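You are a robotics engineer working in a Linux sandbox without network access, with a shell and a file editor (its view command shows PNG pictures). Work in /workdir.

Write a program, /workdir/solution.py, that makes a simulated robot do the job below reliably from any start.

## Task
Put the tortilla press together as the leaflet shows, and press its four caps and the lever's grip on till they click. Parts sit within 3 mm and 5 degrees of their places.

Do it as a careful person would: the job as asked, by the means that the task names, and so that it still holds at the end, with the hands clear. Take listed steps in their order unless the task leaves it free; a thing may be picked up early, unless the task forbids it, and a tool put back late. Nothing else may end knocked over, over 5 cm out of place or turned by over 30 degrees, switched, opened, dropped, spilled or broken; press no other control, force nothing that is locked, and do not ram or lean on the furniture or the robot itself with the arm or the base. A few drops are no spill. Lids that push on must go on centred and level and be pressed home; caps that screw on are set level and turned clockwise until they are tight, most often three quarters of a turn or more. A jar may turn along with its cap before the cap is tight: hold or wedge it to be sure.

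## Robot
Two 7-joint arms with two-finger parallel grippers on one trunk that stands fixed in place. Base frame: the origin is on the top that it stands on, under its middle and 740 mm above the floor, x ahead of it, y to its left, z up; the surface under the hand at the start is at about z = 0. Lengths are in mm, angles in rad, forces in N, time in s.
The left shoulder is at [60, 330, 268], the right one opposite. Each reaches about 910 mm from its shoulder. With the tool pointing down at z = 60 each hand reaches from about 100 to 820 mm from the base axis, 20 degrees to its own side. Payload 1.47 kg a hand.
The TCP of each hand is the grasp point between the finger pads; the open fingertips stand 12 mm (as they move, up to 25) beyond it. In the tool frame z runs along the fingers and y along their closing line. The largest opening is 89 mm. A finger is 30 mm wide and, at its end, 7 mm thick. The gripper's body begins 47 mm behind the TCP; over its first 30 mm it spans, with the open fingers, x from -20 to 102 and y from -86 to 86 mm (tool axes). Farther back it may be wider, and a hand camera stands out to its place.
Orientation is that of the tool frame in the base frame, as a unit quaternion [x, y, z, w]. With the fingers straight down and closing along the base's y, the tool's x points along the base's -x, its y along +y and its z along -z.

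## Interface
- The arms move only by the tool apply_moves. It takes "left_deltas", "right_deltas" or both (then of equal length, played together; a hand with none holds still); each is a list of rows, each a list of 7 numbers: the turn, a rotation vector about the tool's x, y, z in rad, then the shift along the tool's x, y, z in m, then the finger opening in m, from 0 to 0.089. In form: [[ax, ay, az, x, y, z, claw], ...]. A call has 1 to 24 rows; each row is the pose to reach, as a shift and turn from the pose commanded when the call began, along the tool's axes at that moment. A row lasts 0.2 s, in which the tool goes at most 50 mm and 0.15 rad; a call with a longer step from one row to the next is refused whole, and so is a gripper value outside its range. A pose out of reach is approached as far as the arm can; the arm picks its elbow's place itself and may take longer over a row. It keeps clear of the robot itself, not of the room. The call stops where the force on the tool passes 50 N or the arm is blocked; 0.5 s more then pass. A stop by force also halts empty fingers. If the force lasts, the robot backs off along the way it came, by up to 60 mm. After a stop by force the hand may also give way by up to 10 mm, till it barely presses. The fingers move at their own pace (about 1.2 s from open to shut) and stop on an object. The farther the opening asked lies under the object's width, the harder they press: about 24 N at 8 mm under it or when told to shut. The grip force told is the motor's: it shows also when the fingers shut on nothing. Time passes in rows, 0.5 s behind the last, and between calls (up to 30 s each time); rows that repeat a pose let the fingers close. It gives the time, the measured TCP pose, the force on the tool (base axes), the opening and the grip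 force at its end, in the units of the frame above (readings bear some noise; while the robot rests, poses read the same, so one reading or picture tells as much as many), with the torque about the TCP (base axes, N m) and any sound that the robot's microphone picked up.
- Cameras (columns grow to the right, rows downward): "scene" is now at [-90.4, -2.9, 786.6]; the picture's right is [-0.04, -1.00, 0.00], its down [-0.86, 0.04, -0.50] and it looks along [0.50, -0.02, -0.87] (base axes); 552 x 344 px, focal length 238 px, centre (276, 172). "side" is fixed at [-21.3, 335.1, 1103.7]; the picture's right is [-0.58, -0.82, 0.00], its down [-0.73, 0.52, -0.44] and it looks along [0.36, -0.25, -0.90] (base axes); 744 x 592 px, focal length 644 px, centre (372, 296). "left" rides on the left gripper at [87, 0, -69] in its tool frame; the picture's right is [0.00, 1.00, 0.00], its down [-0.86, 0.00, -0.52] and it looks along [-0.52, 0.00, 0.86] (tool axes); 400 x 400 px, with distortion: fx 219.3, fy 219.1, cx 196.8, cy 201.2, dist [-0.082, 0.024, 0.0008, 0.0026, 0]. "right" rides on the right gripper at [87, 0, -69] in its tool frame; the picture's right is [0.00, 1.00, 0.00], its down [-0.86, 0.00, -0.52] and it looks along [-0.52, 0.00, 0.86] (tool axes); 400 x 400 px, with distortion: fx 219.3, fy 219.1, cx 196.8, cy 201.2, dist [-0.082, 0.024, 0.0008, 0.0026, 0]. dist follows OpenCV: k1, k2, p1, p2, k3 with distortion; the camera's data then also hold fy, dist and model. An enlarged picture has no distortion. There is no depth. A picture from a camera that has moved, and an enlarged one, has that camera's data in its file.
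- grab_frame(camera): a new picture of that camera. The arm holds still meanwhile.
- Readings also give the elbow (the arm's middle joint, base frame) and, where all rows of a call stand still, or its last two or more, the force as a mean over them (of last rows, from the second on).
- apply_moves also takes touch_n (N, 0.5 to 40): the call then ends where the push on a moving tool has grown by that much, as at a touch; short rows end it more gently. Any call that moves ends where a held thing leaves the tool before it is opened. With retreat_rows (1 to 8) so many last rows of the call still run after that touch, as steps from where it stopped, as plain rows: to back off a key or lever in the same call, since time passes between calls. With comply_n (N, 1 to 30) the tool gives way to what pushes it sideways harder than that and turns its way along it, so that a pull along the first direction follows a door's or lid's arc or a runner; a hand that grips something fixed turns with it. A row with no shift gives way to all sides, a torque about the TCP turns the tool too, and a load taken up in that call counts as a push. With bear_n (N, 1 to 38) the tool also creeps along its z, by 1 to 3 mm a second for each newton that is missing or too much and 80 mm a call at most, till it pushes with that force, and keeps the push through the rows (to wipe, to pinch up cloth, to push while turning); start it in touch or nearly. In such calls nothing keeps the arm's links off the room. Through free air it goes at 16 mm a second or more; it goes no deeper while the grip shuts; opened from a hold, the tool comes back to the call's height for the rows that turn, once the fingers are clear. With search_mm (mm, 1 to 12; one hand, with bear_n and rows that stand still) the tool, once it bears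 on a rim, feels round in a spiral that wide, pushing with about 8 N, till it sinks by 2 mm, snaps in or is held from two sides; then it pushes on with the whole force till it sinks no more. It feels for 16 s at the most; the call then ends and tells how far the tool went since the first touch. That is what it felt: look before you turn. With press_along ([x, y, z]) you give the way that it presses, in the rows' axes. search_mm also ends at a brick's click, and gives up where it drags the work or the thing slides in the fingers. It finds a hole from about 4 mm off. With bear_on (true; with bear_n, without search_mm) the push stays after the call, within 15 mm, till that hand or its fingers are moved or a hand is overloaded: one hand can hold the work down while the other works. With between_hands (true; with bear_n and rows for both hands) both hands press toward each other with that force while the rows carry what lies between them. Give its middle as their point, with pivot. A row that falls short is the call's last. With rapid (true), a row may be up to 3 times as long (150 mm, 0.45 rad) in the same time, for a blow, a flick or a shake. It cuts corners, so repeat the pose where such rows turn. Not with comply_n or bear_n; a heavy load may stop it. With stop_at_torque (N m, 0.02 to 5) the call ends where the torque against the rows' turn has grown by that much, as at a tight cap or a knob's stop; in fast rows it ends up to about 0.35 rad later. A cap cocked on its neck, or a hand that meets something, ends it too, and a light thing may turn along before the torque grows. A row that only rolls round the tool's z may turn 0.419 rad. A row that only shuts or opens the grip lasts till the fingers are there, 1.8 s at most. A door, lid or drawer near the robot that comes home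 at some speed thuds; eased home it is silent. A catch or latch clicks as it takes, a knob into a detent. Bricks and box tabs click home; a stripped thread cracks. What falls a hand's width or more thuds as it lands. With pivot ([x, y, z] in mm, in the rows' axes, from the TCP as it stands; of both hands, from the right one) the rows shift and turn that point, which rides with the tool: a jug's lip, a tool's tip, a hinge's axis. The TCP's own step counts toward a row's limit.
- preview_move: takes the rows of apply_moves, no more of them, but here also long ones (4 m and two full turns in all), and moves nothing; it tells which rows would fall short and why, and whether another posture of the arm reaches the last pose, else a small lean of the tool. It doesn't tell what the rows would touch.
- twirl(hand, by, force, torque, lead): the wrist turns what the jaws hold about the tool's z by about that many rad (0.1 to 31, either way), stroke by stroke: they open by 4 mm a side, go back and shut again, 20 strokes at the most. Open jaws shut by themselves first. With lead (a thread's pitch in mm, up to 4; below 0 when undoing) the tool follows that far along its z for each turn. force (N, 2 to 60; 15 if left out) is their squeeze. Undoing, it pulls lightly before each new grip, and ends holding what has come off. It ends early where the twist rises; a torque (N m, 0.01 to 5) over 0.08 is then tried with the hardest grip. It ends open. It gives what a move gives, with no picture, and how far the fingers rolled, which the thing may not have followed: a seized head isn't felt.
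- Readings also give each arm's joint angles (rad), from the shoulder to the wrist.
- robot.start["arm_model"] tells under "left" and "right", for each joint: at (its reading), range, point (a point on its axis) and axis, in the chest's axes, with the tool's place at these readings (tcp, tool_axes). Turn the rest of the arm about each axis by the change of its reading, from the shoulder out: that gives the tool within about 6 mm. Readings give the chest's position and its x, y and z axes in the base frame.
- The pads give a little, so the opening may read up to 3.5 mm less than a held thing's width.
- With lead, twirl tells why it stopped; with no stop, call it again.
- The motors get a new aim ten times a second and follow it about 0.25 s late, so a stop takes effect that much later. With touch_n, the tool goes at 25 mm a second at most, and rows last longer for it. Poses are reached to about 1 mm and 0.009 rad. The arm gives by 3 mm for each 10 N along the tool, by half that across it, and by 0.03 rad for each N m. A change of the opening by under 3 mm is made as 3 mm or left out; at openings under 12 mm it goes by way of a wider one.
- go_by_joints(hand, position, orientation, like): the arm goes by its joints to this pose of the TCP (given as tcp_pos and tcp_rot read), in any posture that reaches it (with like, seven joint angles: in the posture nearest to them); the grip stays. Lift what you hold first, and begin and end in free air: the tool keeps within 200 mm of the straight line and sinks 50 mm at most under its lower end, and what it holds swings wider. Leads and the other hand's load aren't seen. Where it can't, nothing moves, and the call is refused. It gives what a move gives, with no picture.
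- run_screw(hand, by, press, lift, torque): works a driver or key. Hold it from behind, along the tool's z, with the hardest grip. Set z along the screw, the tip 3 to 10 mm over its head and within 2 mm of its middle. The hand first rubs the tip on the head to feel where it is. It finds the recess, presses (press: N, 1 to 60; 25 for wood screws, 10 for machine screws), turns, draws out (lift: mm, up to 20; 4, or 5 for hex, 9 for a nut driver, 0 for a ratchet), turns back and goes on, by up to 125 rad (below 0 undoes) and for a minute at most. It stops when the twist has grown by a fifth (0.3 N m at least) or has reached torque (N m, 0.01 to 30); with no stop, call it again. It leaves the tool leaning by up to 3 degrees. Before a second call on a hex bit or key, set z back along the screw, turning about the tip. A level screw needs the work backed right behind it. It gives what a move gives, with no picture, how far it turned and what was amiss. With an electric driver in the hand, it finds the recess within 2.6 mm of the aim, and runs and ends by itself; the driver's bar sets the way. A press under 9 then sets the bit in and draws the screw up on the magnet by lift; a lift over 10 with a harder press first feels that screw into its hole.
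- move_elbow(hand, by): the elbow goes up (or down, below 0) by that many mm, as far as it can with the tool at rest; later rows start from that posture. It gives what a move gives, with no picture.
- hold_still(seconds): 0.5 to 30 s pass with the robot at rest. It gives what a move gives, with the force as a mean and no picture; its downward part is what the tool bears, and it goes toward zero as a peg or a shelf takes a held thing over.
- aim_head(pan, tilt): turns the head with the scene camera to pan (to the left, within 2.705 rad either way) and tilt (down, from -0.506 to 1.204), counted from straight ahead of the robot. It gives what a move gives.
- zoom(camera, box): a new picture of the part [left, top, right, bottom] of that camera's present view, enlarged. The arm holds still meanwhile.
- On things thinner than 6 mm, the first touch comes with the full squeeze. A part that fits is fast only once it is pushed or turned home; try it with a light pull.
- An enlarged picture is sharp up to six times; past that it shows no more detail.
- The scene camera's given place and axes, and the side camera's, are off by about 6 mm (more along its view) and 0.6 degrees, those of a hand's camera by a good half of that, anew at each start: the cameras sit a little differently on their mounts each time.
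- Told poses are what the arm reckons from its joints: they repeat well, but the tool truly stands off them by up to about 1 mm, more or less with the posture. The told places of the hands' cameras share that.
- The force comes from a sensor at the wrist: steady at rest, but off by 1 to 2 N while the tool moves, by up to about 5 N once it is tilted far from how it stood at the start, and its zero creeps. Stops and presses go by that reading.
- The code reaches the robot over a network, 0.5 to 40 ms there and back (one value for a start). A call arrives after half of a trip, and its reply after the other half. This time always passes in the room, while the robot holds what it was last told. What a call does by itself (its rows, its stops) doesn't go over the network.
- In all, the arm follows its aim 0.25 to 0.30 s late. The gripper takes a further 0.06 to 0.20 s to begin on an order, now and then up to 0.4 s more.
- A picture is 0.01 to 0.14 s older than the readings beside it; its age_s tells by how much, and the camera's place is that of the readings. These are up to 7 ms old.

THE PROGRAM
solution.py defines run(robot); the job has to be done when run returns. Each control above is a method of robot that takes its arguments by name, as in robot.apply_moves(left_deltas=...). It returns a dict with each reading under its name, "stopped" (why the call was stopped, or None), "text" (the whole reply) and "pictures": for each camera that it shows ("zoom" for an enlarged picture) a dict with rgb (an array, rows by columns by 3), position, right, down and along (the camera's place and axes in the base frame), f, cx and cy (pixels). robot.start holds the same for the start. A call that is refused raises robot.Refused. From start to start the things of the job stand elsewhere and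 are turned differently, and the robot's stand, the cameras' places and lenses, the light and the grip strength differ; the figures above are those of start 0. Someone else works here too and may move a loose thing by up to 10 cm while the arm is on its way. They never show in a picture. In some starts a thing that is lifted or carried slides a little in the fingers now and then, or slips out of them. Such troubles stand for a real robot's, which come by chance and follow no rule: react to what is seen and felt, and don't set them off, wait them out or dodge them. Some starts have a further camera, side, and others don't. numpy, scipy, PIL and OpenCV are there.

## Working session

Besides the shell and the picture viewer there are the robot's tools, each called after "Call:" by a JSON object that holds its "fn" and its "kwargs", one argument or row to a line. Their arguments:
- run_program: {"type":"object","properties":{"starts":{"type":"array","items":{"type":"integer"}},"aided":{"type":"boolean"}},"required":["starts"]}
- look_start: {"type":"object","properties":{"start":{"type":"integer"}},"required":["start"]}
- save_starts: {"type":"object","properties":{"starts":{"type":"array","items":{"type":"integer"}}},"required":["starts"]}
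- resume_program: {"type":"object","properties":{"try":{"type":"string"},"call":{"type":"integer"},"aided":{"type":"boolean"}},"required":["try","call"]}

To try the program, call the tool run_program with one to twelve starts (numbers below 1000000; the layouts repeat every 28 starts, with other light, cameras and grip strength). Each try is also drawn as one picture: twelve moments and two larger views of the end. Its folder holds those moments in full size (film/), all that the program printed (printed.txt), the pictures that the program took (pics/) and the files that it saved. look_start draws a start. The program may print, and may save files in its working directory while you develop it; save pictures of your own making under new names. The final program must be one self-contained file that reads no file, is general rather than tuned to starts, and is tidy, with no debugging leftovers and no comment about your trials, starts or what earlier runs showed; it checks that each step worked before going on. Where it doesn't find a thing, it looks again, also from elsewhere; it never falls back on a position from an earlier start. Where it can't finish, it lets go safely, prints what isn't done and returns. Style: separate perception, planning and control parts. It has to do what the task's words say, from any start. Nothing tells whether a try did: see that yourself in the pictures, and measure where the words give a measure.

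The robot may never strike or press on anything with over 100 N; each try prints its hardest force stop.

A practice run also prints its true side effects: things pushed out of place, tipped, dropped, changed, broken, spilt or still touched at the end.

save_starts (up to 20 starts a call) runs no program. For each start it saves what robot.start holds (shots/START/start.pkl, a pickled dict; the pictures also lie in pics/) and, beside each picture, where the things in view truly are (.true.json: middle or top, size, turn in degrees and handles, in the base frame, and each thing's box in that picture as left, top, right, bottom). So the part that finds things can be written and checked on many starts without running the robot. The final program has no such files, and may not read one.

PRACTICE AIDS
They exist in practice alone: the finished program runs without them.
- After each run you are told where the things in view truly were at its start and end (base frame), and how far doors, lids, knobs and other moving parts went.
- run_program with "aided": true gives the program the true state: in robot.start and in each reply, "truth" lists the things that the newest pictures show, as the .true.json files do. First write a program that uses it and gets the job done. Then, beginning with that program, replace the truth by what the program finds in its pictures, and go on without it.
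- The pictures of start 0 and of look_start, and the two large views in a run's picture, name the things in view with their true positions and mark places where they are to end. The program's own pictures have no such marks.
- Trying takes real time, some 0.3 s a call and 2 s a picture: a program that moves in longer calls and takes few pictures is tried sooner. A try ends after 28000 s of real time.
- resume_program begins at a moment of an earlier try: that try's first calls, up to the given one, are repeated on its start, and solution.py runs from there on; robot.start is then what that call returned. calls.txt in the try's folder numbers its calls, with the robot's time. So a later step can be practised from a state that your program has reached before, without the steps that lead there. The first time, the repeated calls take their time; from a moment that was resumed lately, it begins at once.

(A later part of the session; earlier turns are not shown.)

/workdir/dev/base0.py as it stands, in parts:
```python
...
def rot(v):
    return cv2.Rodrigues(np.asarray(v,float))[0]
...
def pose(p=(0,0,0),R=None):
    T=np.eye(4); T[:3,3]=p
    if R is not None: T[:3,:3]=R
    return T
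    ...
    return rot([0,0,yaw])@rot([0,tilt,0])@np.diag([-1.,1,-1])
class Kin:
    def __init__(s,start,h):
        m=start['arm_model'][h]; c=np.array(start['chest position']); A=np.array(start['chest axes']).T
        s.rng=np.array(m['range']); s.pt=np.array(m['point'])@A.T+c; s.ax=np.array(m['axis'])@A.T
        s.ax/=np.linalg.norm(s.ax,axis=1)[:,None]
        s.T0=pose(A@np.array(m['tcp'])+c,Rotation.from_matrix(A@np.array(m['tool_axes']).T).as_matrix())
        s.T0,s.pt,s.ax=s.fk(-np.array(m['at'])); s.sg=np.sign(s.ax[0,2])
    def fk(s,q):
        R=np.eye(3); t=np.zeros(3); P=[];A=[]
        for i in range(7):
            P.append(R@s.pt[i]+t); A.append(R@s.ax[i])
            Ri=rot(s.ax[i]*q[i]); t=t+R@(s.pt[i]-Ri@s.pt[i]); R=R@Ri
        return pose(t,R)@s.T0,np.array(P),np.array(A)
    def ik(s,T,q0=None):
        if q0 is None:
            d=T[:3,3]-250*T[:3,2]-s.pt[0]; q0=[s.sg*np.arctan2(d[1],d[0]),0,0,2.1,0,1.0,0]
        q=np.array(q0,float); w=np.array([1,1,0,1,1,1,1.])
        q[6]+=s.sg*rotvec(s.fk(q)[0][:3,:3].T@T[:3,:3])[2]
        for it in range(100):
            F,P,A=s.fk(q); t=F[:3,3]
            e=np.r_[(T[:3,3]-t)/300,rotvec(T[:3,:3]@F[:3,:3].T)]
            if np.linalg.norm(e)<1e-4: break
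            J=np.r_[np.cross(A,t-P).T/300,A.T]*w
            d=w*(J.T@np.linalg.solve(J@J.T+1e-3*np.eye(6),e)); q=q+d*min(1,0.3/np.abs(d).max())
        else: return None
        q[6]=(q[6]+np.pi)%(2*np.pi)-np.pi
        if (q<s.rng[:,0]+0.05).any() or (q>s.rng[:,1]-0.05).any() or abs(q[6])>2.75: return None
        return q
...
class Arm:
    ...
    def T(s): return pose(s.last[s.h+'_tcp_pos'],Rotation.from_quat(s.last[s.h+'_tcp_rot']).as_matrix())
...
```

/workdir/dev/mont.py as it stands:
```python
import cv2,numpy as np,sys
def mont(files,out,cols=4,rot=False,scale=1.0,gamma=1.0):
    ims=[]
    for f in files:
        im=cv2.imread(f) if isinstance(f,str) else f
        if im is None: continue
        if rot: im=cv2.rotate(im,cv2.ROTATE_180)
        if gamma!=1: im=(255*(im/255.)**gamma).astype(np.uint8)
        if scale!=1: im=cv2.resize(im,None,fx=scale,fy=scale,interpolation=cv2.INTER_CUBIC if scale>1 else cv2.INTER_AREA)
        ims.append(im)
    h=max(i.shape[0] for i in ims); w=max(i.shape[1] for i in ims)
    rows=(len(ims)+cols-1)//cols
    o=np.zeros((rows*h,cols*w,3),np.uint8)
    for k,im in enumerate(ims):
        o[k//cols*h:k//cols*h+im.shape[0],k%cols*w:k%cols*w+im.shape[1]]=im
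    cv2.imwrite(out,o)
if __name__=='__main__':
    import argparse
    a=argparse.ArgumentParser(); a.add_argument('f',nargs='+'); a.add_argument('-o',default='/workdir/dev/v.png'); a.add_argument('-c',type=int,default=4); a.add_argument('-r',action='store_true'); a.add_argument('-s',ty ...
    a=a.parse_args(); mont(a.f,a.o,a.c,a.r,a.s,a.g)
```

```bash
cd /workdir; grep -c -E "refused|no ik" runs/008_start1/printed.txt; cat > dev/gview.py <<'E'
import pickle,numpy as np,cv2
from mont import mont
def plane(p,O,A,B,ra,rb,res):
    a=np.arange(ra[0],ra[1],res); b=np.arange(rb[0],rb[1],res); AA,BB=np.meshgrid(a,b)
    P=O+AA[...,None]*A+BB[...,None]*B-p['position']; z=P@p['along']
    u=p['cx']+p['f']*(P@p['right'])/z; v=p['cy']+p['f']*(P@p['down'])/z
    im=cv2.remap(p['rgb'],u.astype('f4'),v.astype('f4'),cv2.INTER_CUBIC)[:,:,::-1]
    return im
def grid(im,ra,rb,res,st=20):
    im=im.copy(); ov=im.copy()
    for a in range(-400,400,st):
        x=int(round((a-ra[0])/res)); cv2.line(ov,(x,0),(x,2000),(0,0,255) if a==0 else (0,255,255),1)
        y=int(round((a-rb[0])/res)); cv2.line(ov,(0,y),(2000,y),(0,0,255) if a==0 else (0,255,255),1)
    return cv2.addWeighted(im,.7,ov,.3,0)
if __name__=='__main__':
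    ims=[]
    for n in ['gx89','gx60','gx40','gx20','gx0','gy89','gy0']:
        p=pickle.load(open(f'runs/008_start1/{n}.pkl','rb')); T=p['T']
        ra,rb=(-100,100),(-160,40)
        if n[1]=='y': ra=(-70,130)
        im=plane(p,T[:3,3],T[:3,1] if n[1]=='x' else T[:3,0],T[:3,2],ra,rb,0.55)
        ims.append(grid((255*(im/255.)**0.6).astype('u1'),ra,rb,0.55))
    ims.append(cv2.resize((255*(pickle.load(open(f'runs/008_start1/fing20.pkl','rb'))['rgb'][:,:,::-1]/255.)**0.6).astype('u1'),(364,364)))
    mont(ims,'dev/v.png',4)
E
python3 dev/gview.py
```

```text
0
```

View /workdir/dev/v.png

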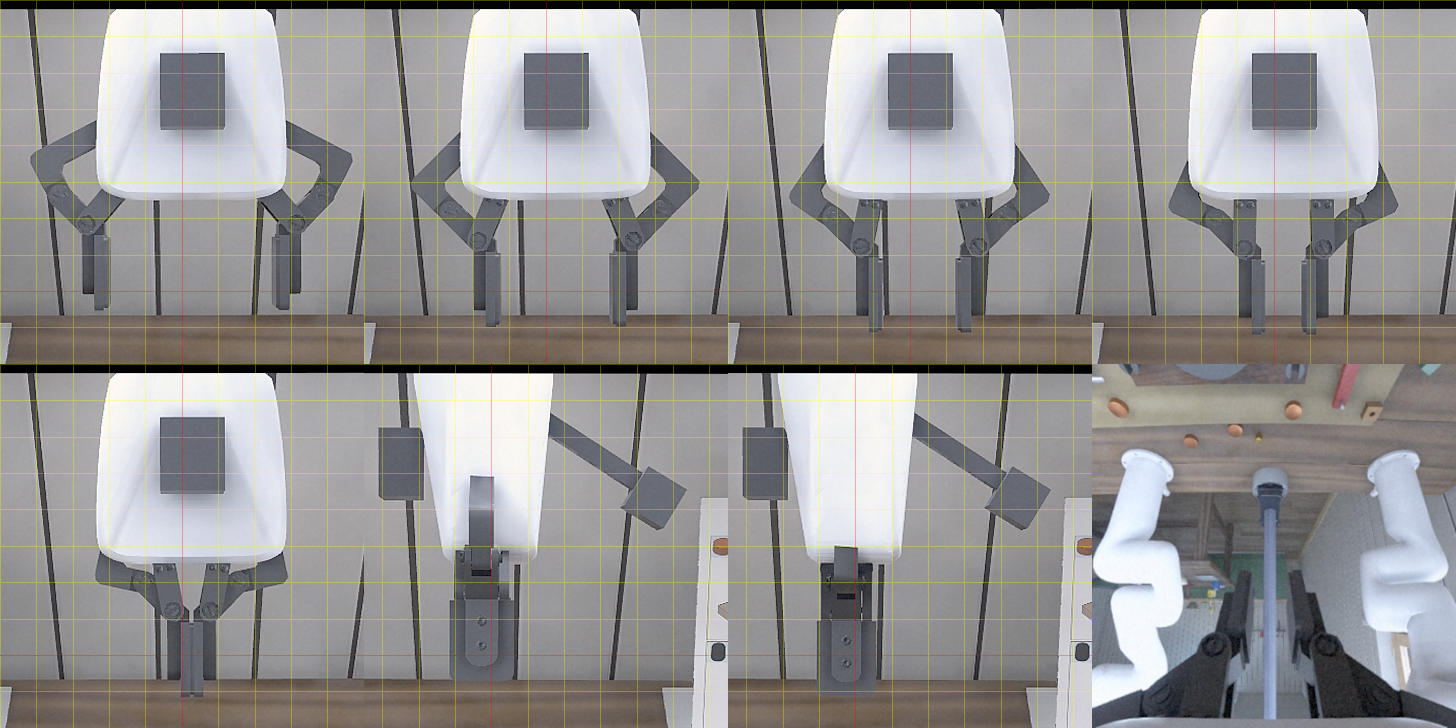

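```bash
cd /workdir
cat > dev/fit0.py <<'E'
import numpy as np, cv2, pickle, glob
from scipy.spatial.transform import Rotation
exec(open('/workdir/dev/base0.py').read().split('class Kin')[0])
def apply(T,P): return np.asarray(P)@T[:3,:3].T+T[:3,3]
def inv(T): return pose(-T[:3,:3].T@T[:3,3],T[:3,:3].T)
def twist(x): return pose(x[:3],rot(x[3:6]))
class Box:
    def __init__(s,lo,hi): s.lo=np.array(lo,float); s.hi=np.array(hi,float)
    def span(s,o,d,shrink):
        with np.errstate(divide='ignore',invalid='ignore'):
            a=(s.lo+shrink-o)/d; b=(s.hi-shrink-o)/d
        return np.minimum(a,b).max(1),np.maximum(a,b).min(1)
    def edges(s,eye,n):
        P=[];Tn=[]
        for k in range(3):
            i,j=(k+1)%3,(k+2)%3; m=n[k]
            for a in (s.lo[i],s.hi[i]):
                for b in (s.lo[j],s.hi[j]):
                    p=np.zeros((m,3)); p[:,i]=a; p[:,j]=b; p[:,k]=s.lo[k]+(s.hi[k]-s.lo[k])*(np.arange(m)+.5)/m
                    P.append(p); Tn.append(np.tile(np.eye(3)[k],(m,1)))
        return np.vstack(P),np.vstack(Tn)
    def counts(s,step): return np.clip((s.hi-s.lo)/step,2,40).astype(int)
class Cyl:
    def __init__(s,c,r,lo,hi,axis=2,slot=0,depth=0,hole=False): s.c=np.array(c,float); s.r=r; s.lo=lo; s.hi=hi; s.k=axis; s.ij=[a for a in range(3) if a!=axis]; s.slot=slot; s.depth=depth; s.hole=hole
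    def span(s,o,d,shrink):
        if s.hole: return np.ones(len(d)),np.zeros(len(d))
        oc=o[s.ij]-s.c; dd=d[:,s.ij]; A=(dd**2).sum(1)+1e-12; B=dd@oc; D=B*B-A*(oc@oc-(s.r-shrink)**2); rt=np.sqrt(np.maximum(D,0))
        with np.errstate(divide='ignore',invalid='ignore'):
            a=(s.lo+shrink-o[s.k])/d[:,s.k]; b=(s.hi-shrink-o[s.k])/d[:,s.k]
        return np.maximum((-B-rt)/A,np.minimum(a,b)),np.where(D>0,np.minimum((-B+rt)/A,np.maximum(a,b)),-1)
    def counts(s,step): return int(np.clip(6.28*s.r/step,24,90)),int(np.clip((s.hi-s.lo)/step,2,20))
    def edges(s,eye,n):
        P=[];Tn=[]
        def add(xy,h,t):
            p=np.zeros((len(xy),3)); p[:,s.ij]=xy+s.c; p[:,s.k]=h; P.append(p); Tn.append(t)
        a=(np.arange(n[0])+.5)*2*np.pi/n[0]; u=np.c_[np.cos(a),np.sin(a)]; t=np.zeros((n[0],3)); t[:,s.ij]=np.c_[-u[:,1],u[:,0]]
        k=np.abs(u[:,0])>(0.45 if s.slot else -1)
        add(u[k]*s.r,s.hi,t[k])
        if not s.hole:
            add(u*s.r,s.lo,t)
            e=eye[s.ij]-s.c; m=n[1]
            for sg in (1,-1):
                b=np.arctan2(e[1],e[0])+sg*np.arccos(min(1,s.r/np.linalg.norm(e)))
                add(np.tile([np.cos(b)*s.r,np.sin(b)*s.r],(m,1)),s.lo+(s.hi-s.depth-s.lo)*(np.arange(m)+.5)/m,np.tile(np.eye(3)[s.k],(m,1)))
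        if s.slot:
            for sg in (1,-1): add(np.c_[np.full(7,sg*s.slot/2),np.linspace(-.7,.7,7)*s.r],s.hi,np.tile([0,1.,0],(7,1)))
        return np.vstack(P),np.vstack(Tn)
def visible(solids,eye,P):
    ok=np.ones(len(P),bool)
    for s in solids:
        a,b=s.span(eye,P-eye,0.12); ok&=~((a<b)&(a<1)&(b>0))
    return ok
class View:
    def __init__(s,p):
        s.rgb=p['rgb']; s.f=p['f']; s.c=np.array([p['cx'],p['cy']]); s.hand=p.get('hand')
        s.told=pose(p['position'],Rotation.from_matrix(np.c_[p['right'],p['down'],p['along']]).as_matrix())
        s.im=cv2.GaussianBlur(np.log(s.rgb.astype('f4')+25),(0,0),0.8)
    def project(s,C,P):
        X=(P-C[:3,3])@C[:3,:3]; return s.f*X[:,:2]/X[:,2:]+s.c-PIX
    def search(s,uv,n,reach):
        k=np.arange(-reach-1,reach+1.01,0.5); t=np.c_[-n[:,1],n[:,0]]
        prof=0
        for o in (-3,-1.5,0,1.5,3):
            g=(uv+o*t)[:,None]+k[None,:,None]*n[:,None]
            prof=prof+cv2.remap(s.im,g[...,0].astype('f4'),g[...,1].astype('f4'),cv2.INTER_LINEAR,borderMode=cv2.BORDER_REPLICATE)/5
        d=prof[:,2:]-prof[:,:-2]; g=np.sqrt((d**2).sum(2)+6*((d-d.mean(2,keepdims=True))**2).sum(2)); k=k[1:-1]
        peak=(g[:,1:-1]>g[:,:-2])&(g[:,1:-1]>=g[:,2:])
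        sc=peak*np.minimum(g[:,1:-1],0.25)*np.exp(-(k[1:-1]/reach)**2*1.5); i=sc.argmax(1)+1; r=np.arange(len(uv))
        a,b,c=g[r,i-1],g[r,i],g[r,i+1]; off=k[i]+0.25*(a-c)/np.minimum(a-2*b+c,-1e-9)
        return off,np.where(sc.max(1)>0,b,0)
PIX=0.5
def gripper_solids(w):
    tip=np.interp(w,[0,20,40,60,89],[25,25,23.5,20.5,12]); o=[]
    for sg in (1,-1):
        y=sorted([sg*(w/2-2),sg*(w/2+17)]); o.append(Box([-18,y[0],-50],[18,y[1],tip+3]))
    return o
def measure(v,C,T,solids,reach_mm,step,w=None,Ttool=None):
    eye=apply(inv(T),C[:3,3]); cnt=[s.counts(step) for s in solids]
    E=[s.edges(eye,c) for s,c in zip(solids,cnt)]; P=np.vstack([e[0] for e in E]); D=np.vstack([e[1] for e in E])
    ok=visible(solids,eye,P); W=apply(T,P)
    if w is not None: ok&=visible(gripper_solids(w),apply(inv(Ttool),C[:3,3]),apply(inv(Ttool),W))
    uv=v.project(C,W); t=v.project(C,apply(T,P+D))-uv; ln=np.linalg.norm(t,axis=1); n=np.c_[-t[:,1],t[:,0]]/ln[:,None]
    sc=v.f/np.linalg.norm(eye); ok&=(uv>4).all(1)&(uv<np.array(v.rgb.shape[1::-1])-5).all(1)&(ln>0.25*sc)
    idx=np.where(ok)[0]; off,g=v.search(uv[idx],n[idx],max(2,round(reach_mm*sc)))
    return dict(idx=idx,cnt=cnt,n=n[idx],m=uv[idx]+off[:,None]*n[idx],g=g,sc=sc,uv=uv[idx])
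def resid(v,C,T,solids,M):
    eye=apply(inv(T),C[:3,3]); P=np.vstack([s.edges(eye,c)[0] for s,c in zip(solids,M['cnt'])])[M['idx']]
    return ((v.project(C,apply(T,P))-M['m'])*M['n']).sum(1)/M['sc']
def draw(v,M,gamma=.6,up=1):
    im=(255*(v.rgb[:,:,::-1]/255.)**gamma).astype('u1'); im=cv2.resize(im,None,fx=up,fy=up,interpolation=cv2.INTER_CUBIC)
    for p,m,g in zip(M['uv'],M['m'],M['g']):
        good=g>0.03 and np.linalg.norm(p-m)/M['sc']<0.5
        q=np.round((p+.5)*up-.5).astype(int); im[q[1]:q[1]+up,q[0]:q[0]+up]=(0,255,0) if good else (0,0,255)
    return im
def load(pat,run='008_start1'):
    o=[]
    for f in sorted(glob.glob(f'/workdir/runs/{run}/{pat}.pkl')):
        p=pickle.load(open(f,'rb')); v=View(p); v.T=p['T']; v.w=p['width']; v.name=f.split('/')[-1][:-4]; o.append(v)
    return o
def bundle(views,model,par,free,mounts,reaches,step=3,fitmount=True,verbose=True):
    par=dict(par); hands=sorted({v.hand for v in views}) if fitmount else []
    def unpack(x):
        q=dict(par); q.update({k:par[k]+x[i] for i,k in enumerate(free)})
        m=dict(mounts); m.update({h:mounts[h]+x[len(free)+6*i:len(free)+6*i+6]*[1,1,1,.005,.005,.005] for i,h in enumerate(hands)})
        return q,m
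    def posef(q): return pose([q['x'],q['y'],q['z']],rot([0,0,np.radians(q['yaw'])]))
    nx=len(free)+6*len(hands)
    for reach in reaches:
        Ms=[measure(v,v.told@twist(mounts[v.hand]),posef(par),model(par),reach,step,v.w,v.T) for v in views]
        def F(x):
            q,m=unpack(x); so=model(q); T=posef(q)
            return np.concatenate([resid(v,v.told@twist(m[v.hand]),T,so,M) for v,M in zip(views,Ms)])
        r0=F(np.zeros(nx)); J=np.array([(F(np.eye(nx)[i]*.05)-r0)/.05 for i in range(nx)]).T
        g=np.concatenate([M['g'] for M in Ms]); w0=np.clip((g-.02)/.08,0,1); x=np.zeros(nx)
        for it in range(8):
            r=r0+J@x; w=w0/(1+(r/(reach*.35))**2)**2
            x=np.linalg.solve(J.T@(J*w[:,None])+np.eye(nx)*.3,-J.T@(w*r0))
        par,mounts=unpack(x)
    if verbose:
        print({k:round(float(par[k]),2) for k in free}); print({h:np.round(mounts[h]*[1,1,1,57.3,57.3,57.3],2).tolist() for h in hands},'med',np.median(np.abs(r[w0>.5])).round(3))
    Ms=[measure(v,v.told@twist(mounts[v.hand]),posef(par),model(par),reaches[-1],step,v.w,v.T) for v in views]
    return par,mounts,Ms
E
cat > dev/m1.py <<'E'
from fit0 import *
from mont import mont
def model(q):
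    o=[Box([-q['L']/2,-q['W']/2,0],[q['L']/2,q['W']/2,q['h']]),Cyl([q['dx'],0],q['dr'],q['h'],q['dh']),Cyl([q['hx'],0],q['hr'],0,q['h'],hole=True)]
    for s in (1,-1):
        o.append(Cyl([q['sx'],s*q['sy']],q['pr'],q['h'],q['sh'],slot=q['sl'],depth=1))
        o.append(Cyl([q['tx'],s*q['ty']],q['pr'],q['h'],q['th'],slot=q['sl'],depth=1))
    return o
if __name__=='__main__':
    par=dict(x=372,y=79.5,z=12,yaw=-90,L=265,W=170,h=28,dx=0,dr=71,dh=38,hx=83,hr=4.7,sx=-105,sy=40,pr=11,sh=62,sl=9,tx=108,ty=30,th=98)
    views=load('base?')+load('short?')+load('baser?')+load('tall?'); mounts=dict(left=np.zeros(6),right=np.zeros(6))
    par,mounts,Ms=bundle(views,model,par,[k for k in par if k not in('L','W')],mounts,[8,8,6,6,4,4,3,3,2,2,1.5,1,1,1],step=2)
    pickle.dump((par,mounts),open('dev/m1.pkl','wb'))
    mont([draw(v,M) for v,M in zip(views,Ms) if v.name in('base0','base4','short0','short2','tall0','tall3')],'dev/v.png',3)
E
time python3 dev/m1.py
```

```text
{'x': 372.18, 'y': 80.44, 'z': 17.29, 'yaw': -89.97, 'h': 26.24, 'dx': -2.37, 'dr': 71.58, 'dh': 37.29, 'hx': 82.36, 'hr': 4.44, 'sx': -105.59, 'sy': 40.01, 'pr': 11.86, 'sh': 61.06, 'sl': 9.28, 'tx': 107.55, 'ty': 30.02, 'th': 93.04}
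{'left': [-4.03, 3.07, -1.45, 0.56, 0.1, 0.22], 'right': [0.01, 2.67, 6.13, 0.64, 0.34, -0.13]} med 0.292
real	0m6.890s
user	0m8.366s
sys	0m0.136s
```

View /workdir/dev/v.png

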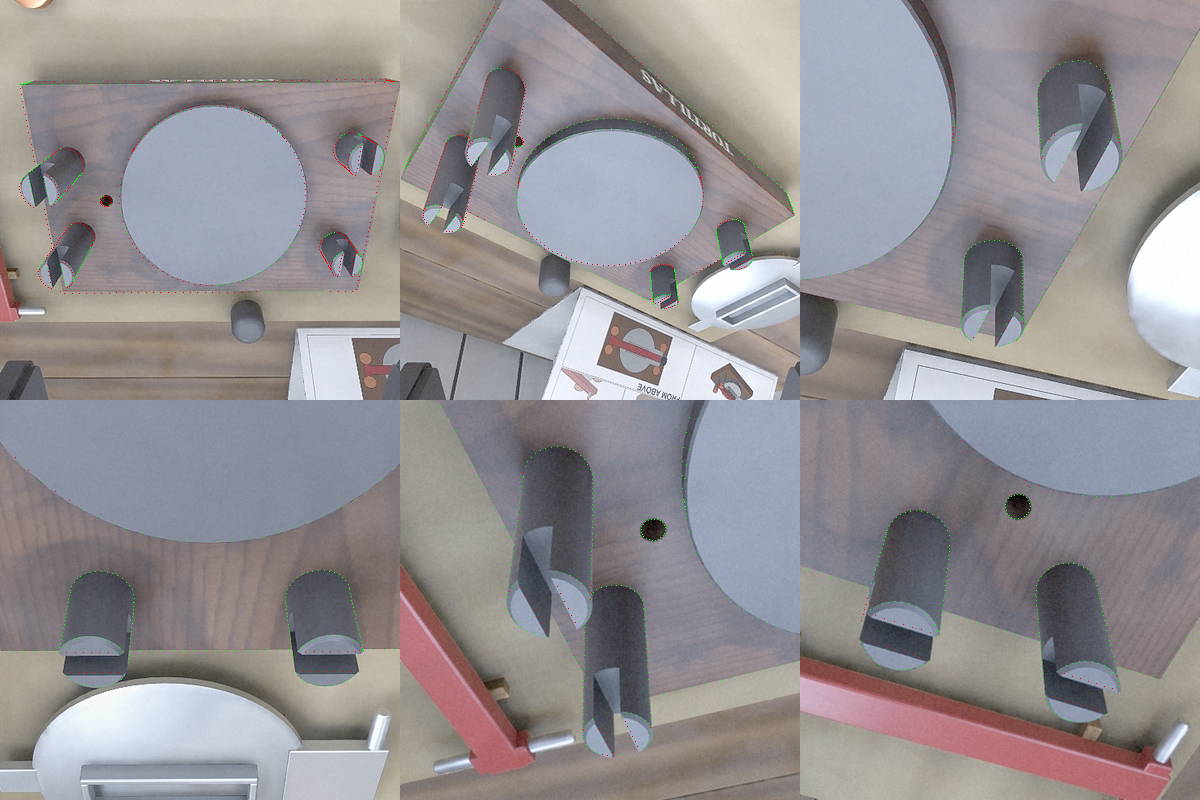

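```bash
cd /workdir; python3 - <<'E'
s=open('dev/fit0.py').read()
s=s.replace("hole=False): s.c","hole=False,top=False): s.top=top; s.c").replace("if not s.hole:\n","if not s.hole and not s.top:\n").replace("(0.45 if s.slot else -1)","(0.55 if s.slot or s.depth else -1)")
s=s[:s.index('def bundle')]+'''
def bundle(views,model,par,free,mounts,reaches,step=3,fitmount=True,verbose=True,own=0.05):
    par=dict(par); hands=sorted({v.hand for v in views}) if fitmount else []; U=np.array([1,1,1,.003,.003,.003])
    for v in views:
        if not hasattr(v,'own'): v.own=np.zeros(6)
    def posef(q): return pose([q['x'],q['y'],q['z']],rot([0,0,np.radians(q['yaw'])]))
    def cam(v,m,o): return v.told@twist(m*U)@twist(o*U)
    nf=len(free); nh=nf+6*len(hands); nx=nh+6*len(views)
    for reach in reaches:
        Js=[];rs=[];gs=[]
        so=model(par); T=posef(par); alt=[dict(par,**{k:par[k]+.05}) for k in free]; alt=[(model(q),posef(q)) for q in alt]
        for k,v in enumerate(views):
            m=mounts[v.hand]; C=cam(v,m,v.own); M=measure(v,C,T,so,reach,step,v.w,v.T); r0=resid(v,C,T,so,M); J=np.zeros((len(r0),nx))
            for i,(a,b) in enumerate(alt): J[:,i]=(resid(v,C,b,a,M)-r0)/.05
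            for i in range(6):
                J[:,nh+6*k+i]=(resid(v,cam(v,m,v.own+np.eye(6)[i]*.05),T,so,M)-r0)/.05
                if hands: J[:,nf+6*hands.index(v.hand)+i]=J[:,nh+6*k+i]
            Js.append(J);rs.append(r0);gs.append(M['g'])
        J=np.vstack(Js);r0=np.concatenate(rs);g=np.concatenate(gs)
        w0=np.clip((g-.02)/.08,0,1); x=np.zeros(nx); pr=np.r_[np.zeros(nh),np.full(nx-nh,own)]; cur=np.r_[np.zeros(nh),np.concatenate([v.own for v in views])]
        for it in range(8):
            r=r0+J@x; w=w0/(1+(r/(reach*.35))**2)**2
            x=np.linalg.solve(J.T@(J*w[:,None])+np.diag(pr+.02),-J.T@(w*r0)-pr*cur)
        for i,k in enumerate(free): par[k]+=x[i]
        mounts=dict(mounts)
        for i,h in enumerate(hands): mounts[h]=mounts[h]+x[nf+6*i:nf+6*i+6]
        for k,v in enumerate(views): v.own=v.own+x[nh+6*k:nh+6*k+6]
    if verbose:
        print({k:round(float(par[k]),2) for k in free}); print({h:np.round(mounts[h],2).tolist() for h in hands},'med',np.median(np.abs(r[w0>.5])).round(3))
    Ms=[measure(v,cam(v,mounts[v.hand],v.own),posef(par),model(par),reaches[-1],step,v.w,v.T) for v in views]
    return par,mounts,Ms
'''
open('dev/fit0.py','w').write(s)
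E
cat > dev/m1.py <<'E'
from fit0 import *
from mont import mont
def model(q):
    o=[Box([-q['L']/2,-q['W']/2,0],[q['L']/2,q['W']/2,q['h']]),Cyl([q['dx'],0],q['dr'],q['h'],q['dh']-q['dc']),Cyl([q['dx'],0],q['dr']-q['dc'],q['h'],q['dh'],top=True),Cyl([q['hx'],0],q['hr'],0,q['h'],hole=True)]
    for s in (1,-1):
      for x,y,h in ((q['sx'],q['sy'],q['sh']),(q['tx'],q['ty'],q['th'])):
        o.append(Cyl([x,s*y],q['pr'],q['h'],h-q['cz'],depth=0.01))
        o.append(Cyl([x,s*y],q['pr']-q['c'],q['h'],h,slot=q['sl'],top=True))
    return o
if __name__=='__main__':
    par=dict(x=372,y=79.5,z=12,yaw=-90,L=265,W=170,h=30,dx=-2.5,dr=72,dh=42,dc=1,hx=82.5,hr=4.5,sx=-106,sy=40,pr=12,sh=66,sl=9,tx=107.5,ty=30,th=98,c=2,cz=2)
    views=load('base?')+load('short?')+load('baser?')+load('tall?'); mounts=dict(left=np.zeros(6),right=np.zeros(6))
    par,mounts,Ms=bundle(views,model,par,['x','y','z','yaw'],mounts,[8,8,6,6,4,4,3],step=3,own=10)
    par,mounts,Ms=bundle(views,model,par,[k for k in par if k not in('L','W')],mounts,[4,4,3,3,2,2,1.5,1,1,1,.7,.7],step=2,own=1)
    for v in views: print(v.name,v.own.round(2))
    pickle.dump((par,mounts),open('dev/m1.pkl','wb'))
    mont([draw(v,M) for v,M in zip(views,Ms) if v.name in('base0','base4','short0','short2','tall0','tall3')],'dev/v.png',3)
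E
time python3 dev/m1.py
```

```text
{'x': 372.04, 'y': 80.27, 'z': 12.71, 'yaw': -89.81}
{'left': [-2.73, 1.58, -1.27, 2.09, -0.49, 0.06], 'right': [-0.67, 1.06, 6.77, 2.6, 2.89, -1.45]} med 0.268
{'x': 371.93, 'y': 80.55, 'z': 15.57, 'yaw': -89.95, 'h': 26.68, 'dx': -2.21, 'dr': 71.67, 'dh': 37.49, 'dc': 0.01, 'hx': 82.61, 'hr': 4.34, 'sx': -105.55, 'sy': 40.07, 'pr': 11.88, 'sh': 62.74, 'sl': 9.09, 'tx': 107.75, 'ty': 30.01, 'th': 95.03, 'c': 1.18, 'cz': 1.7}
{'left': [-2.47, 1.39, -0.76, 2.16, -0.93, 0.77], 'right': [-0.19, 1.39, 7.21, 3.14, 2.21, -0.89]} med 0.15
base0 [-0.1   0.17 -0.03 -0.19 -0.65 -0.49]
base1 [-0.07  0.44 -0.61 -0.73  0.01  0.02]
base2 [-0.29 -0.09 -0.12 -0.46  0.57  0.12]
base3 [-0.17  0.16  0.17  0.58  0.15  0.39]
base4 [ 0.4  -0.13  0.18  0.92  0.19  0.01]
short0 [ 0.01 -0.3   0.34  0.09 -0.29 -0.21]
short1 [ 0.28 -0.04 -0.03 -0.14  0.07 -0.08]
short2 [-0.06 -0.2   0.09 -0.07 -0.06  0.24]
baser0 [ 0.   -0.05 -0.35  0.21  0.09 -0.12]
baser1 [-0.01 -0.03  0.43  0.03  0.33  0.3 ]
baser2 [ 0.04  0.31 -0.16 -0.3  -0.19 -0.1 ]
baser3 [-0.02  0.13 -0.26  0.03 -0.16 -0.04]
tall0 [-0.23 -0.07 -0.13  0.3   0.2   0.16]
tall1 [-0.07 -0.18  0.13  0.02  0.27  0.26]
tall2 [ 0.39 -0.11 -0.02 -0.27 -0.3  -0.22]
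tall3 [-0.1  -0.02  0.36 -0.02 -0.22 -0.23]
real	0m8.956s
user	0m11.842s
sys	0m0.116s
```

```bash
cd /workdir; python3 - <<'E'
s=open('dev/fit0.py').read()
s=s.replace("X=(P-C[:3,3])@C[:3,:3]; return s.f*X[:,:2]/X[:,2:]+s.c-PIX","X=(P-C[:3,3])@C[:3,:3]; x=X[:,:2]/X[:,2:]; e=EX.get(s.hand,np.zeros(4)); x=x*(1+e[0]*.003+e[1]*.01*(x**2).sum(1,keepdims=True)); return s.f*x+s.c-PIX+e[2:4]")
s=s.replace("PIX=0.5","PIX=0.5; EX={}")
s=s.replace("    def posef(q): return","    def posef(q):\n        for h in ('left','right'): EX[h]=np.array([q.get(h+k,0) for k in ('f','k')]+[q.get('px',0),q.get('py',0)])\n        return")
s=s.replace("alt=[(model(q),posef(q)) for q in alt]","alt=[(model(q),q) for q in alt]")
s=s.replace("for i,(a,b) in enumerate(alt): J[:,i]=(resid(v,C,b,a,M)-r0)/.05","for i,(a,b) in enumerate(alt): J[:,i]=(resid(v,C,posef(b),a,M)-r0)/.05\n            posef(par)")
open('dev/fit0.py','w').write(s)
s=open('dev/m1.py').read()
s=s.replace("c=2,cz=2)","c=2,cz=2,leftf=0,rightf=0,leftk=0,rightk=0,px=0,py=0)")
open('dev/m1.py','w').write(s)
E
time python3 dev/m1.py
```

```text
{'x': 372.04, 'y': 80.27, 'z': 12.71, 'yaw': -89.81}
{'left': [-2.73, 1.58, -1.27, 2.09, -0.49, 0.06], 'right': [-0.67, 1.06, 6.77, 2.6, 2.89, -1.45]} med 0.268
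{'x': 371.93, 'y': 80.57, 'z': 15.51, 'yaw': -89.93, 'h': 26.72, 'dx': -2.31, 'dr': 71.77, 'dh': 37.36, 'dc': 0.03, 'hx': 82.66, 'hr': 4.38, 'sx': -105.49, 'sy': 40.08, 'pr': 11.87, 'sh': 62.88, 'sl': 9.07, 'tx': 107.77, 'ty': 30.0, 'th': 95.01, 'c': 1.18, 'cz': 1.71, 'leftf': -0.44, 'rightf': -1.35, 'leftk': 0.11, 'rightk': 0.58, 'px': 0.06, 'py': -0.14}
{'left': [-2.62, 1.22, -0.5, 2.02, -0.73, 0.76], 'right': [-0.21, 1.32, 8.09, 3.22, 2.28, -0.96]} med 0.152
base0 [-0.06  0.19  0.09 -0.07 -0.69 -0.52]
base1 [-0.07  0.38 -0.47 -0.63  0.01 -0.  ]
base2 [-0.26 -0.12 -0.05 -0.39  0.54  0.05]
base3 [-0.12  0.12  0.23  0.64  0.11  0.37]
base4 [ 0.45 -0.22  0.26  0.96  0.13 -0.05]
short0 [-0.02 -0.16  0.18  0.16 -0.27 -0.37]
short1 [ 0.11 -0.04 -0.24 -0.63  0.21  0.28]
short2 [-0.03 -0.15  0.   -0.04 -0.03  0.23]
baser0 [ 0.04  0.1  -0.39  0.39  0.03 -0.04]
baser1 [ 0.01 -0.13  0.22 -0.04  0.33  0.23]
baser2 [ 0.03  0.37 -0.19 -0.25 -0.21 -0.09]
baser3 [-0.05  0.13 -0.27  0.13 -0.13 -0.02]
tall0 [-0.2  -0.08 -0.08  0.23  0.19  0.18]
tall1 [-0.13 -0.2   0.21 -0.04  0.3   0.27]
tall2 [ 0.38 -0.13  0.03 -0.31 -0.31 -0.23]
tall3 [-0.07 -0.06  0.46 -0.12 -0.2  -0.3 ]
real	0m10.439s
user	0m13.484s
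sys	0m0.168s
```

View /workdir/dev/v.png

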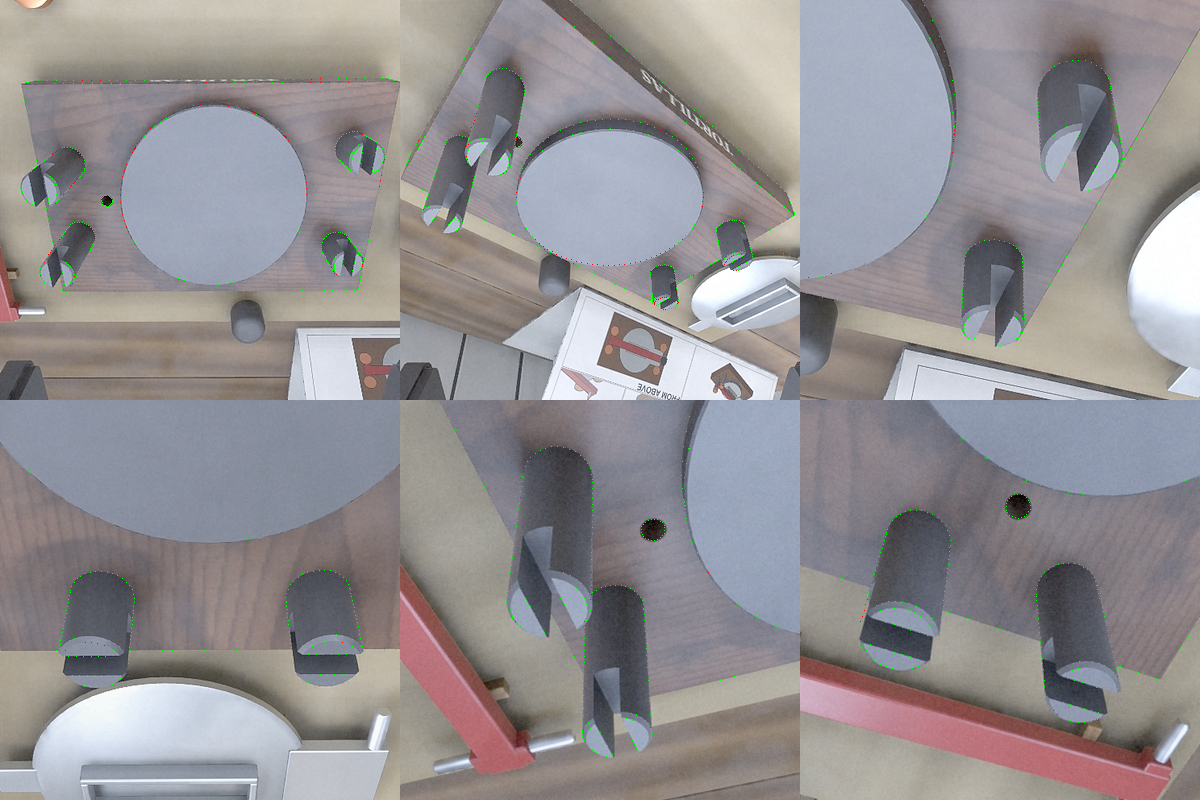

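```bash
cd /workdir; python3 - <<'E'
s=open('dev/fit0.py').read()
s=s.replace("cv2.GaussianBlur(np.log(s.rgb.astype('f4')+25),(0,0),0.8)","cv2.GaussianBlur(s.rgb.astype('f4'),(0,0),0.7)")
s=s.replace("d=prof[:,2:]-prof[:,:-2];","d=(prof[:,2:]-prof[:,:-2])/(prof.mean((1,2),keepdims=True)+25);")
open('dev/fit0.py','w').write(s)
s=open('dev/m1.py').read()
s=s.replace("q['W']/2,0],[q","q['W']/2,q['b']],[q").replace("c=2,cz=2,leftf=0,rightf=0,leftk=0,rightk=0,px=0,py=0)","c=1.5,cz=1.5,b=3,px=0,py=0,dcz=1.5)").replace("dh=42,dc=1,","dh=42,dc=1.5,").replace("q['dh']-q['dc']","q['dh']-q['dcz']")
s=s.replace("[4,4,3,3,2,2,1.5,1,1,1,.7,.7]","[2,2,1.5,1,1,1,.7,.7,.7,.7]").replace("not in('L','W')","not in('L','W','h')").replace("[8,8,6,6,4,4,3],step=3,own=10","[8,8,6,6,4,4,3,2,2,1.5,1.5],step=3,own=2").replace("    for v in views: print","    #")
open('dev/m1.py','w').write(s)
E
python3 dev/m1.py
cat > dev/m2.py <<'E'
from fit0 import *
from mont import mont
_,mounts=pickle.load(open('dev/m1.pkl','rb'))
def leaf(q):
    o=[Cyl([0,0],q['r'],0,q['t']),Box([q['t0'],-q['tw'],q['tz0']],[q['t1'],q['tw'],q['tz1']]),Box([70,-q['nw'],q['nz0']],[q['n1'],q['nw'],q['nz1']]),Cyl([q['ax'],q['az']],q['ar'],-q['al'],q['al'],axis=1)]
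    for s in (1,-1):
        y=sorted([s*q['wi'],s*q['wo']]); o.append(Box([-q['lo']+q['px0'],y[0],q['t']],[q['lo']+q['px0'],y[1],q['ph']]))
        x=sorted([s*q['li']+q['px0'],s*q['lo']+q['px0']]); o.append(Box([x[0],-q['wo'],q['t']],[x[1],q['wo'],q['ph']]))
    return o
def lever(q):
    return [Box([q['b0'],-q['bw'],0],[q['b1'],q['bw'],q['bh']]),Box([q['h0'],-q['hw'],q['hz0']],[q['h1'],q['hw'],q['hz1']]),Cyl([0,q['az']],q['ar'],-q['al'],q['al'],axis=1),Cyl([q['gx'],0],q['gr'],q['bh'],q['gh'])]
ims=[]
def job(pats,model,par,fixed,show,first=[5,4,3,2]):
    views=sum([load(p) for p in pats],[])
    par,_,Ms=bundle(views,model,par,[k for k in('x','y','z','yaw') if k not in fixed],mounts,first,step=2,own=5,fitmount=False,verbose=False)
    par,_,Ms=bundle(views,model,par,[k for k in par if k not in fixed],mounts,[3,3,2,2,1.5,1.5,1,1,1,.7,.7],step=2,own=3,fitmount=False)
    ims.extend(draw(v,M,1) for v,M in zip(views,Ms) if v.name in show)
if __name__=='__main__':
  job(['leaf?'],leaf,dict(x=394,y=318,z=22,yaw=0,r=72,t=6,t0=-112,t1=-64,tw=26,tz0=6,tz1=13,nw=9,nz0=0,nz1=6,n1=90,ax=-103,az=9,ar=3.8,al=50,wi=12,wo=16,li=41,lo=45,px0=0,ph=18),['z'],['leaf0','leaf1','leaf3'])
  job(['lever?','hub?','peg?'],lever,dict(x=486,y=-120,z=20,yaw=0,b0=-244,b1=10,bw=11,bh=18,h0=-8,h1=8,hw=16,hz0=1,hz1=17,az=9,ar=3.8,al=41,gx=-230,gr=4,gh=32),[],['hub0','hub1','peg0'])
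  mont(ims,'dev/v.png',3)
E
python3 dev/m2.py
```

```text
{'x': 371.98, 'y': 80.03, 'z': 12.43, 'yaw': -89.77}
{'left': [-3.04, 0.98, -1.08, 1.61, -0.14, 0.02], 'right': [-0.7, 1.09, 6.92, 2.77, 3.0, -1.74]} med 0.228
{'x': 371.93, 'y': 80.48, 'z': 12.28, 'yaw': -89.87, 'dx': -2.43, 'dr': 71.12, 'dh': 41.91, 'dc': -0.07, 'hx': 82.57, 'hr': 4.41, 'sx': -105.56, 'sy': 40.06, 'pr': 11.91, 'sh': 66.08, 'sl': 9.19, 'tx': 107.78, 'ty': 30.03, 'th': 98.02, 'c': 1.23, 'cz': 1.63, 'b': 2.91, 'px': 0.05, 'py': -0.1, 'dcz': 2.56}
{'left': [-2.64, 1.02, -0.78, 1.83, -0.64, 0.4], 'right': [-0.5, 0.83, 7.35, 2.62, 2.7, -1.22]} med 0.114
{'x': 391.1, 'y': 318.96, 'yaw': 0.16, 'r': 71.99, 't': 4.8, 't0': -109.76, 't1': -60.35, 'tw': 26.26, 'tz0': 8.13, 'tz1': 8.13, 'nw': 9.59, 'nz0': 0.92, 'nz1': 6.47, 'n1': 91.67, 'ax': -102.57, 'az': 5.93, 'ar': 2.14, 'al': 50.18, 'wi': 12.69, 'wo': 15.28, 'li': 41.63, 'lo': 44.59, 'px0': 0.44, 'ph': 17.1}
{} med 0.114
{'x': 486.65, 'y': -118.97, 'z': 21.27, 'yaw': 0.09, 'b0': -244.46, 'b1': 9.29, 'bw': 10.77, 'bh': 11.95, 'h0': -6.16, 'h1': 7.02, 'hw': 16.39, 'hz0': 0.2, 'hz1': 12.22, 'az': 5.88, 'ar': 3.5, 'al': 40.59, 'gx': -229.95, 'gr': 3.99, 'gh': 26.7}
{} med 0.164
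```

View /workdir/dev/v.png

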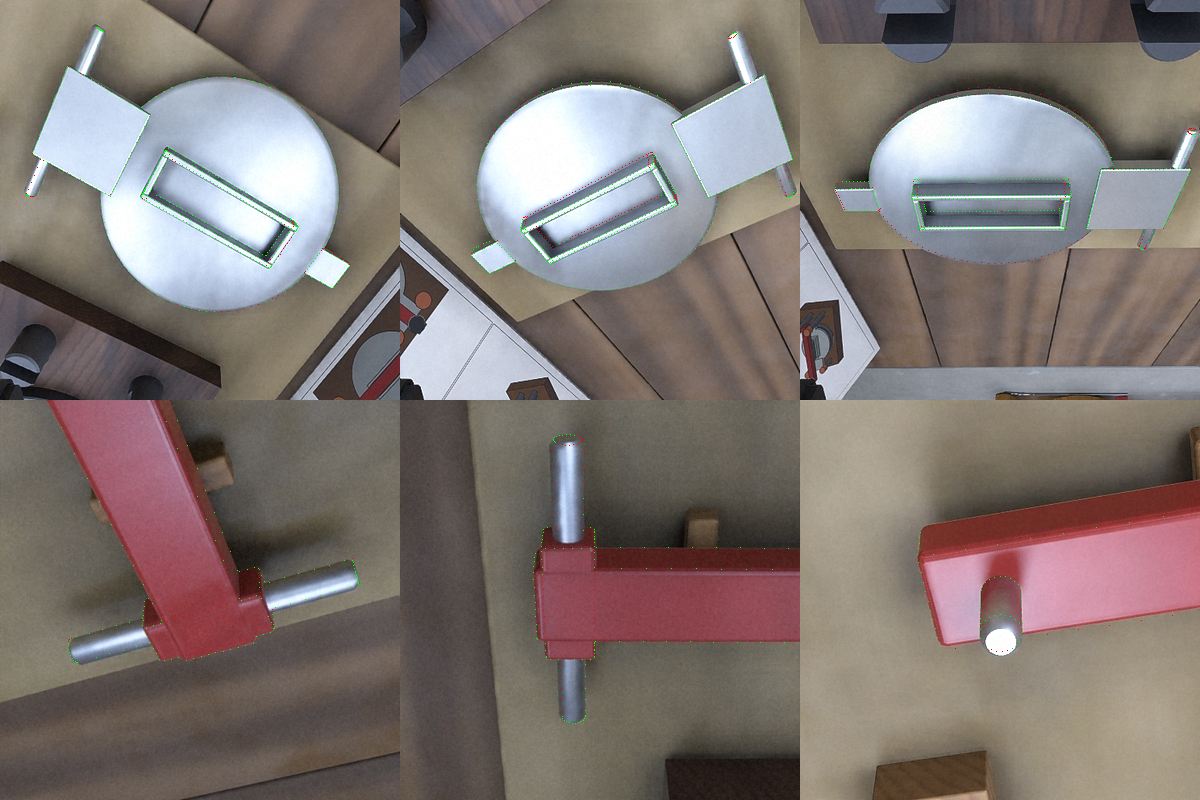

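```bash
cd /workdir
cat > dev/m3.py <<'E'
from m2 import *
def rev(q,names):
    return
def pin(q): return [Cyl([0,0],q['sr'],0,q['sh']),Cyl([0,0],q['r'],q['sh'],q['h']-q['c']),Cyl([0,0],q['r']-q['cr'],q['sh'],q['h'],top=True)]
def cap(q): return [Cyl([0,0],q['r'],0,q['h'])]
def grip(q): return [Cyl([0,0],q['r'],0,q['h']-q['c']),Cyl([0,0],q['r']-q['cr'],0,q['h'],top=True)]
def block(q): return [Box([-q['l'],-q['w'],0],[q['l'],q['w'],q['h']])]
job(['pin?'],pin,dict(x=161,y=25,z=0,yaw=0,sr=4,sh=12,r=8,h=27,c=1,cr=1),['yaw'],['pin0','pin1','pin2'])
job(['cap?'],cap,dict(x=226,y=-42,z=12,yaw=0,r=15.5,h=14),['yaw'],['cap0','cap2'])
job(['grip?'],grip,dict(x=499,y=116,z=12,yaw=0,r=16,h=36,c=3,cr=3),['yaw'],['grip0','grip1'])
job(['block?'],block,dict(x=333,y=-257,z=0,yaw=-24,l=40,w=11,h=22),[],['block2'])
mont(ims,'dev/v.png',4,gamma=.7)
E
python3 dev/m3.py
```

```text
{'x': 161.06, 'y': 25.92, 'z': 1.79, 'sr': 3.95, 'sh': 11.58, 'r': 7.96, 'h': 25.64, 'c': 1.09, 'cr': 0.99}
{} med 0.021
{'x': 226.05, 'y': -41.24, 'z': 12.19, 'r': 15.5, 'h': 12.4}
{} med 0.031
{'x': 498.94, 'y': 116.96, 'z': 13.68, 'r': 15.93, 'h': 30.37, 'c': 1.47, 'cr': 0.26}
{} med 0.076
{'x': 332.75, 'y': -255.83, 'z': -1.45, 'yaw': -24.3, 'l': 39.82, 'w': 10.84, 'h': 22.55}
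{} med 0.082
```

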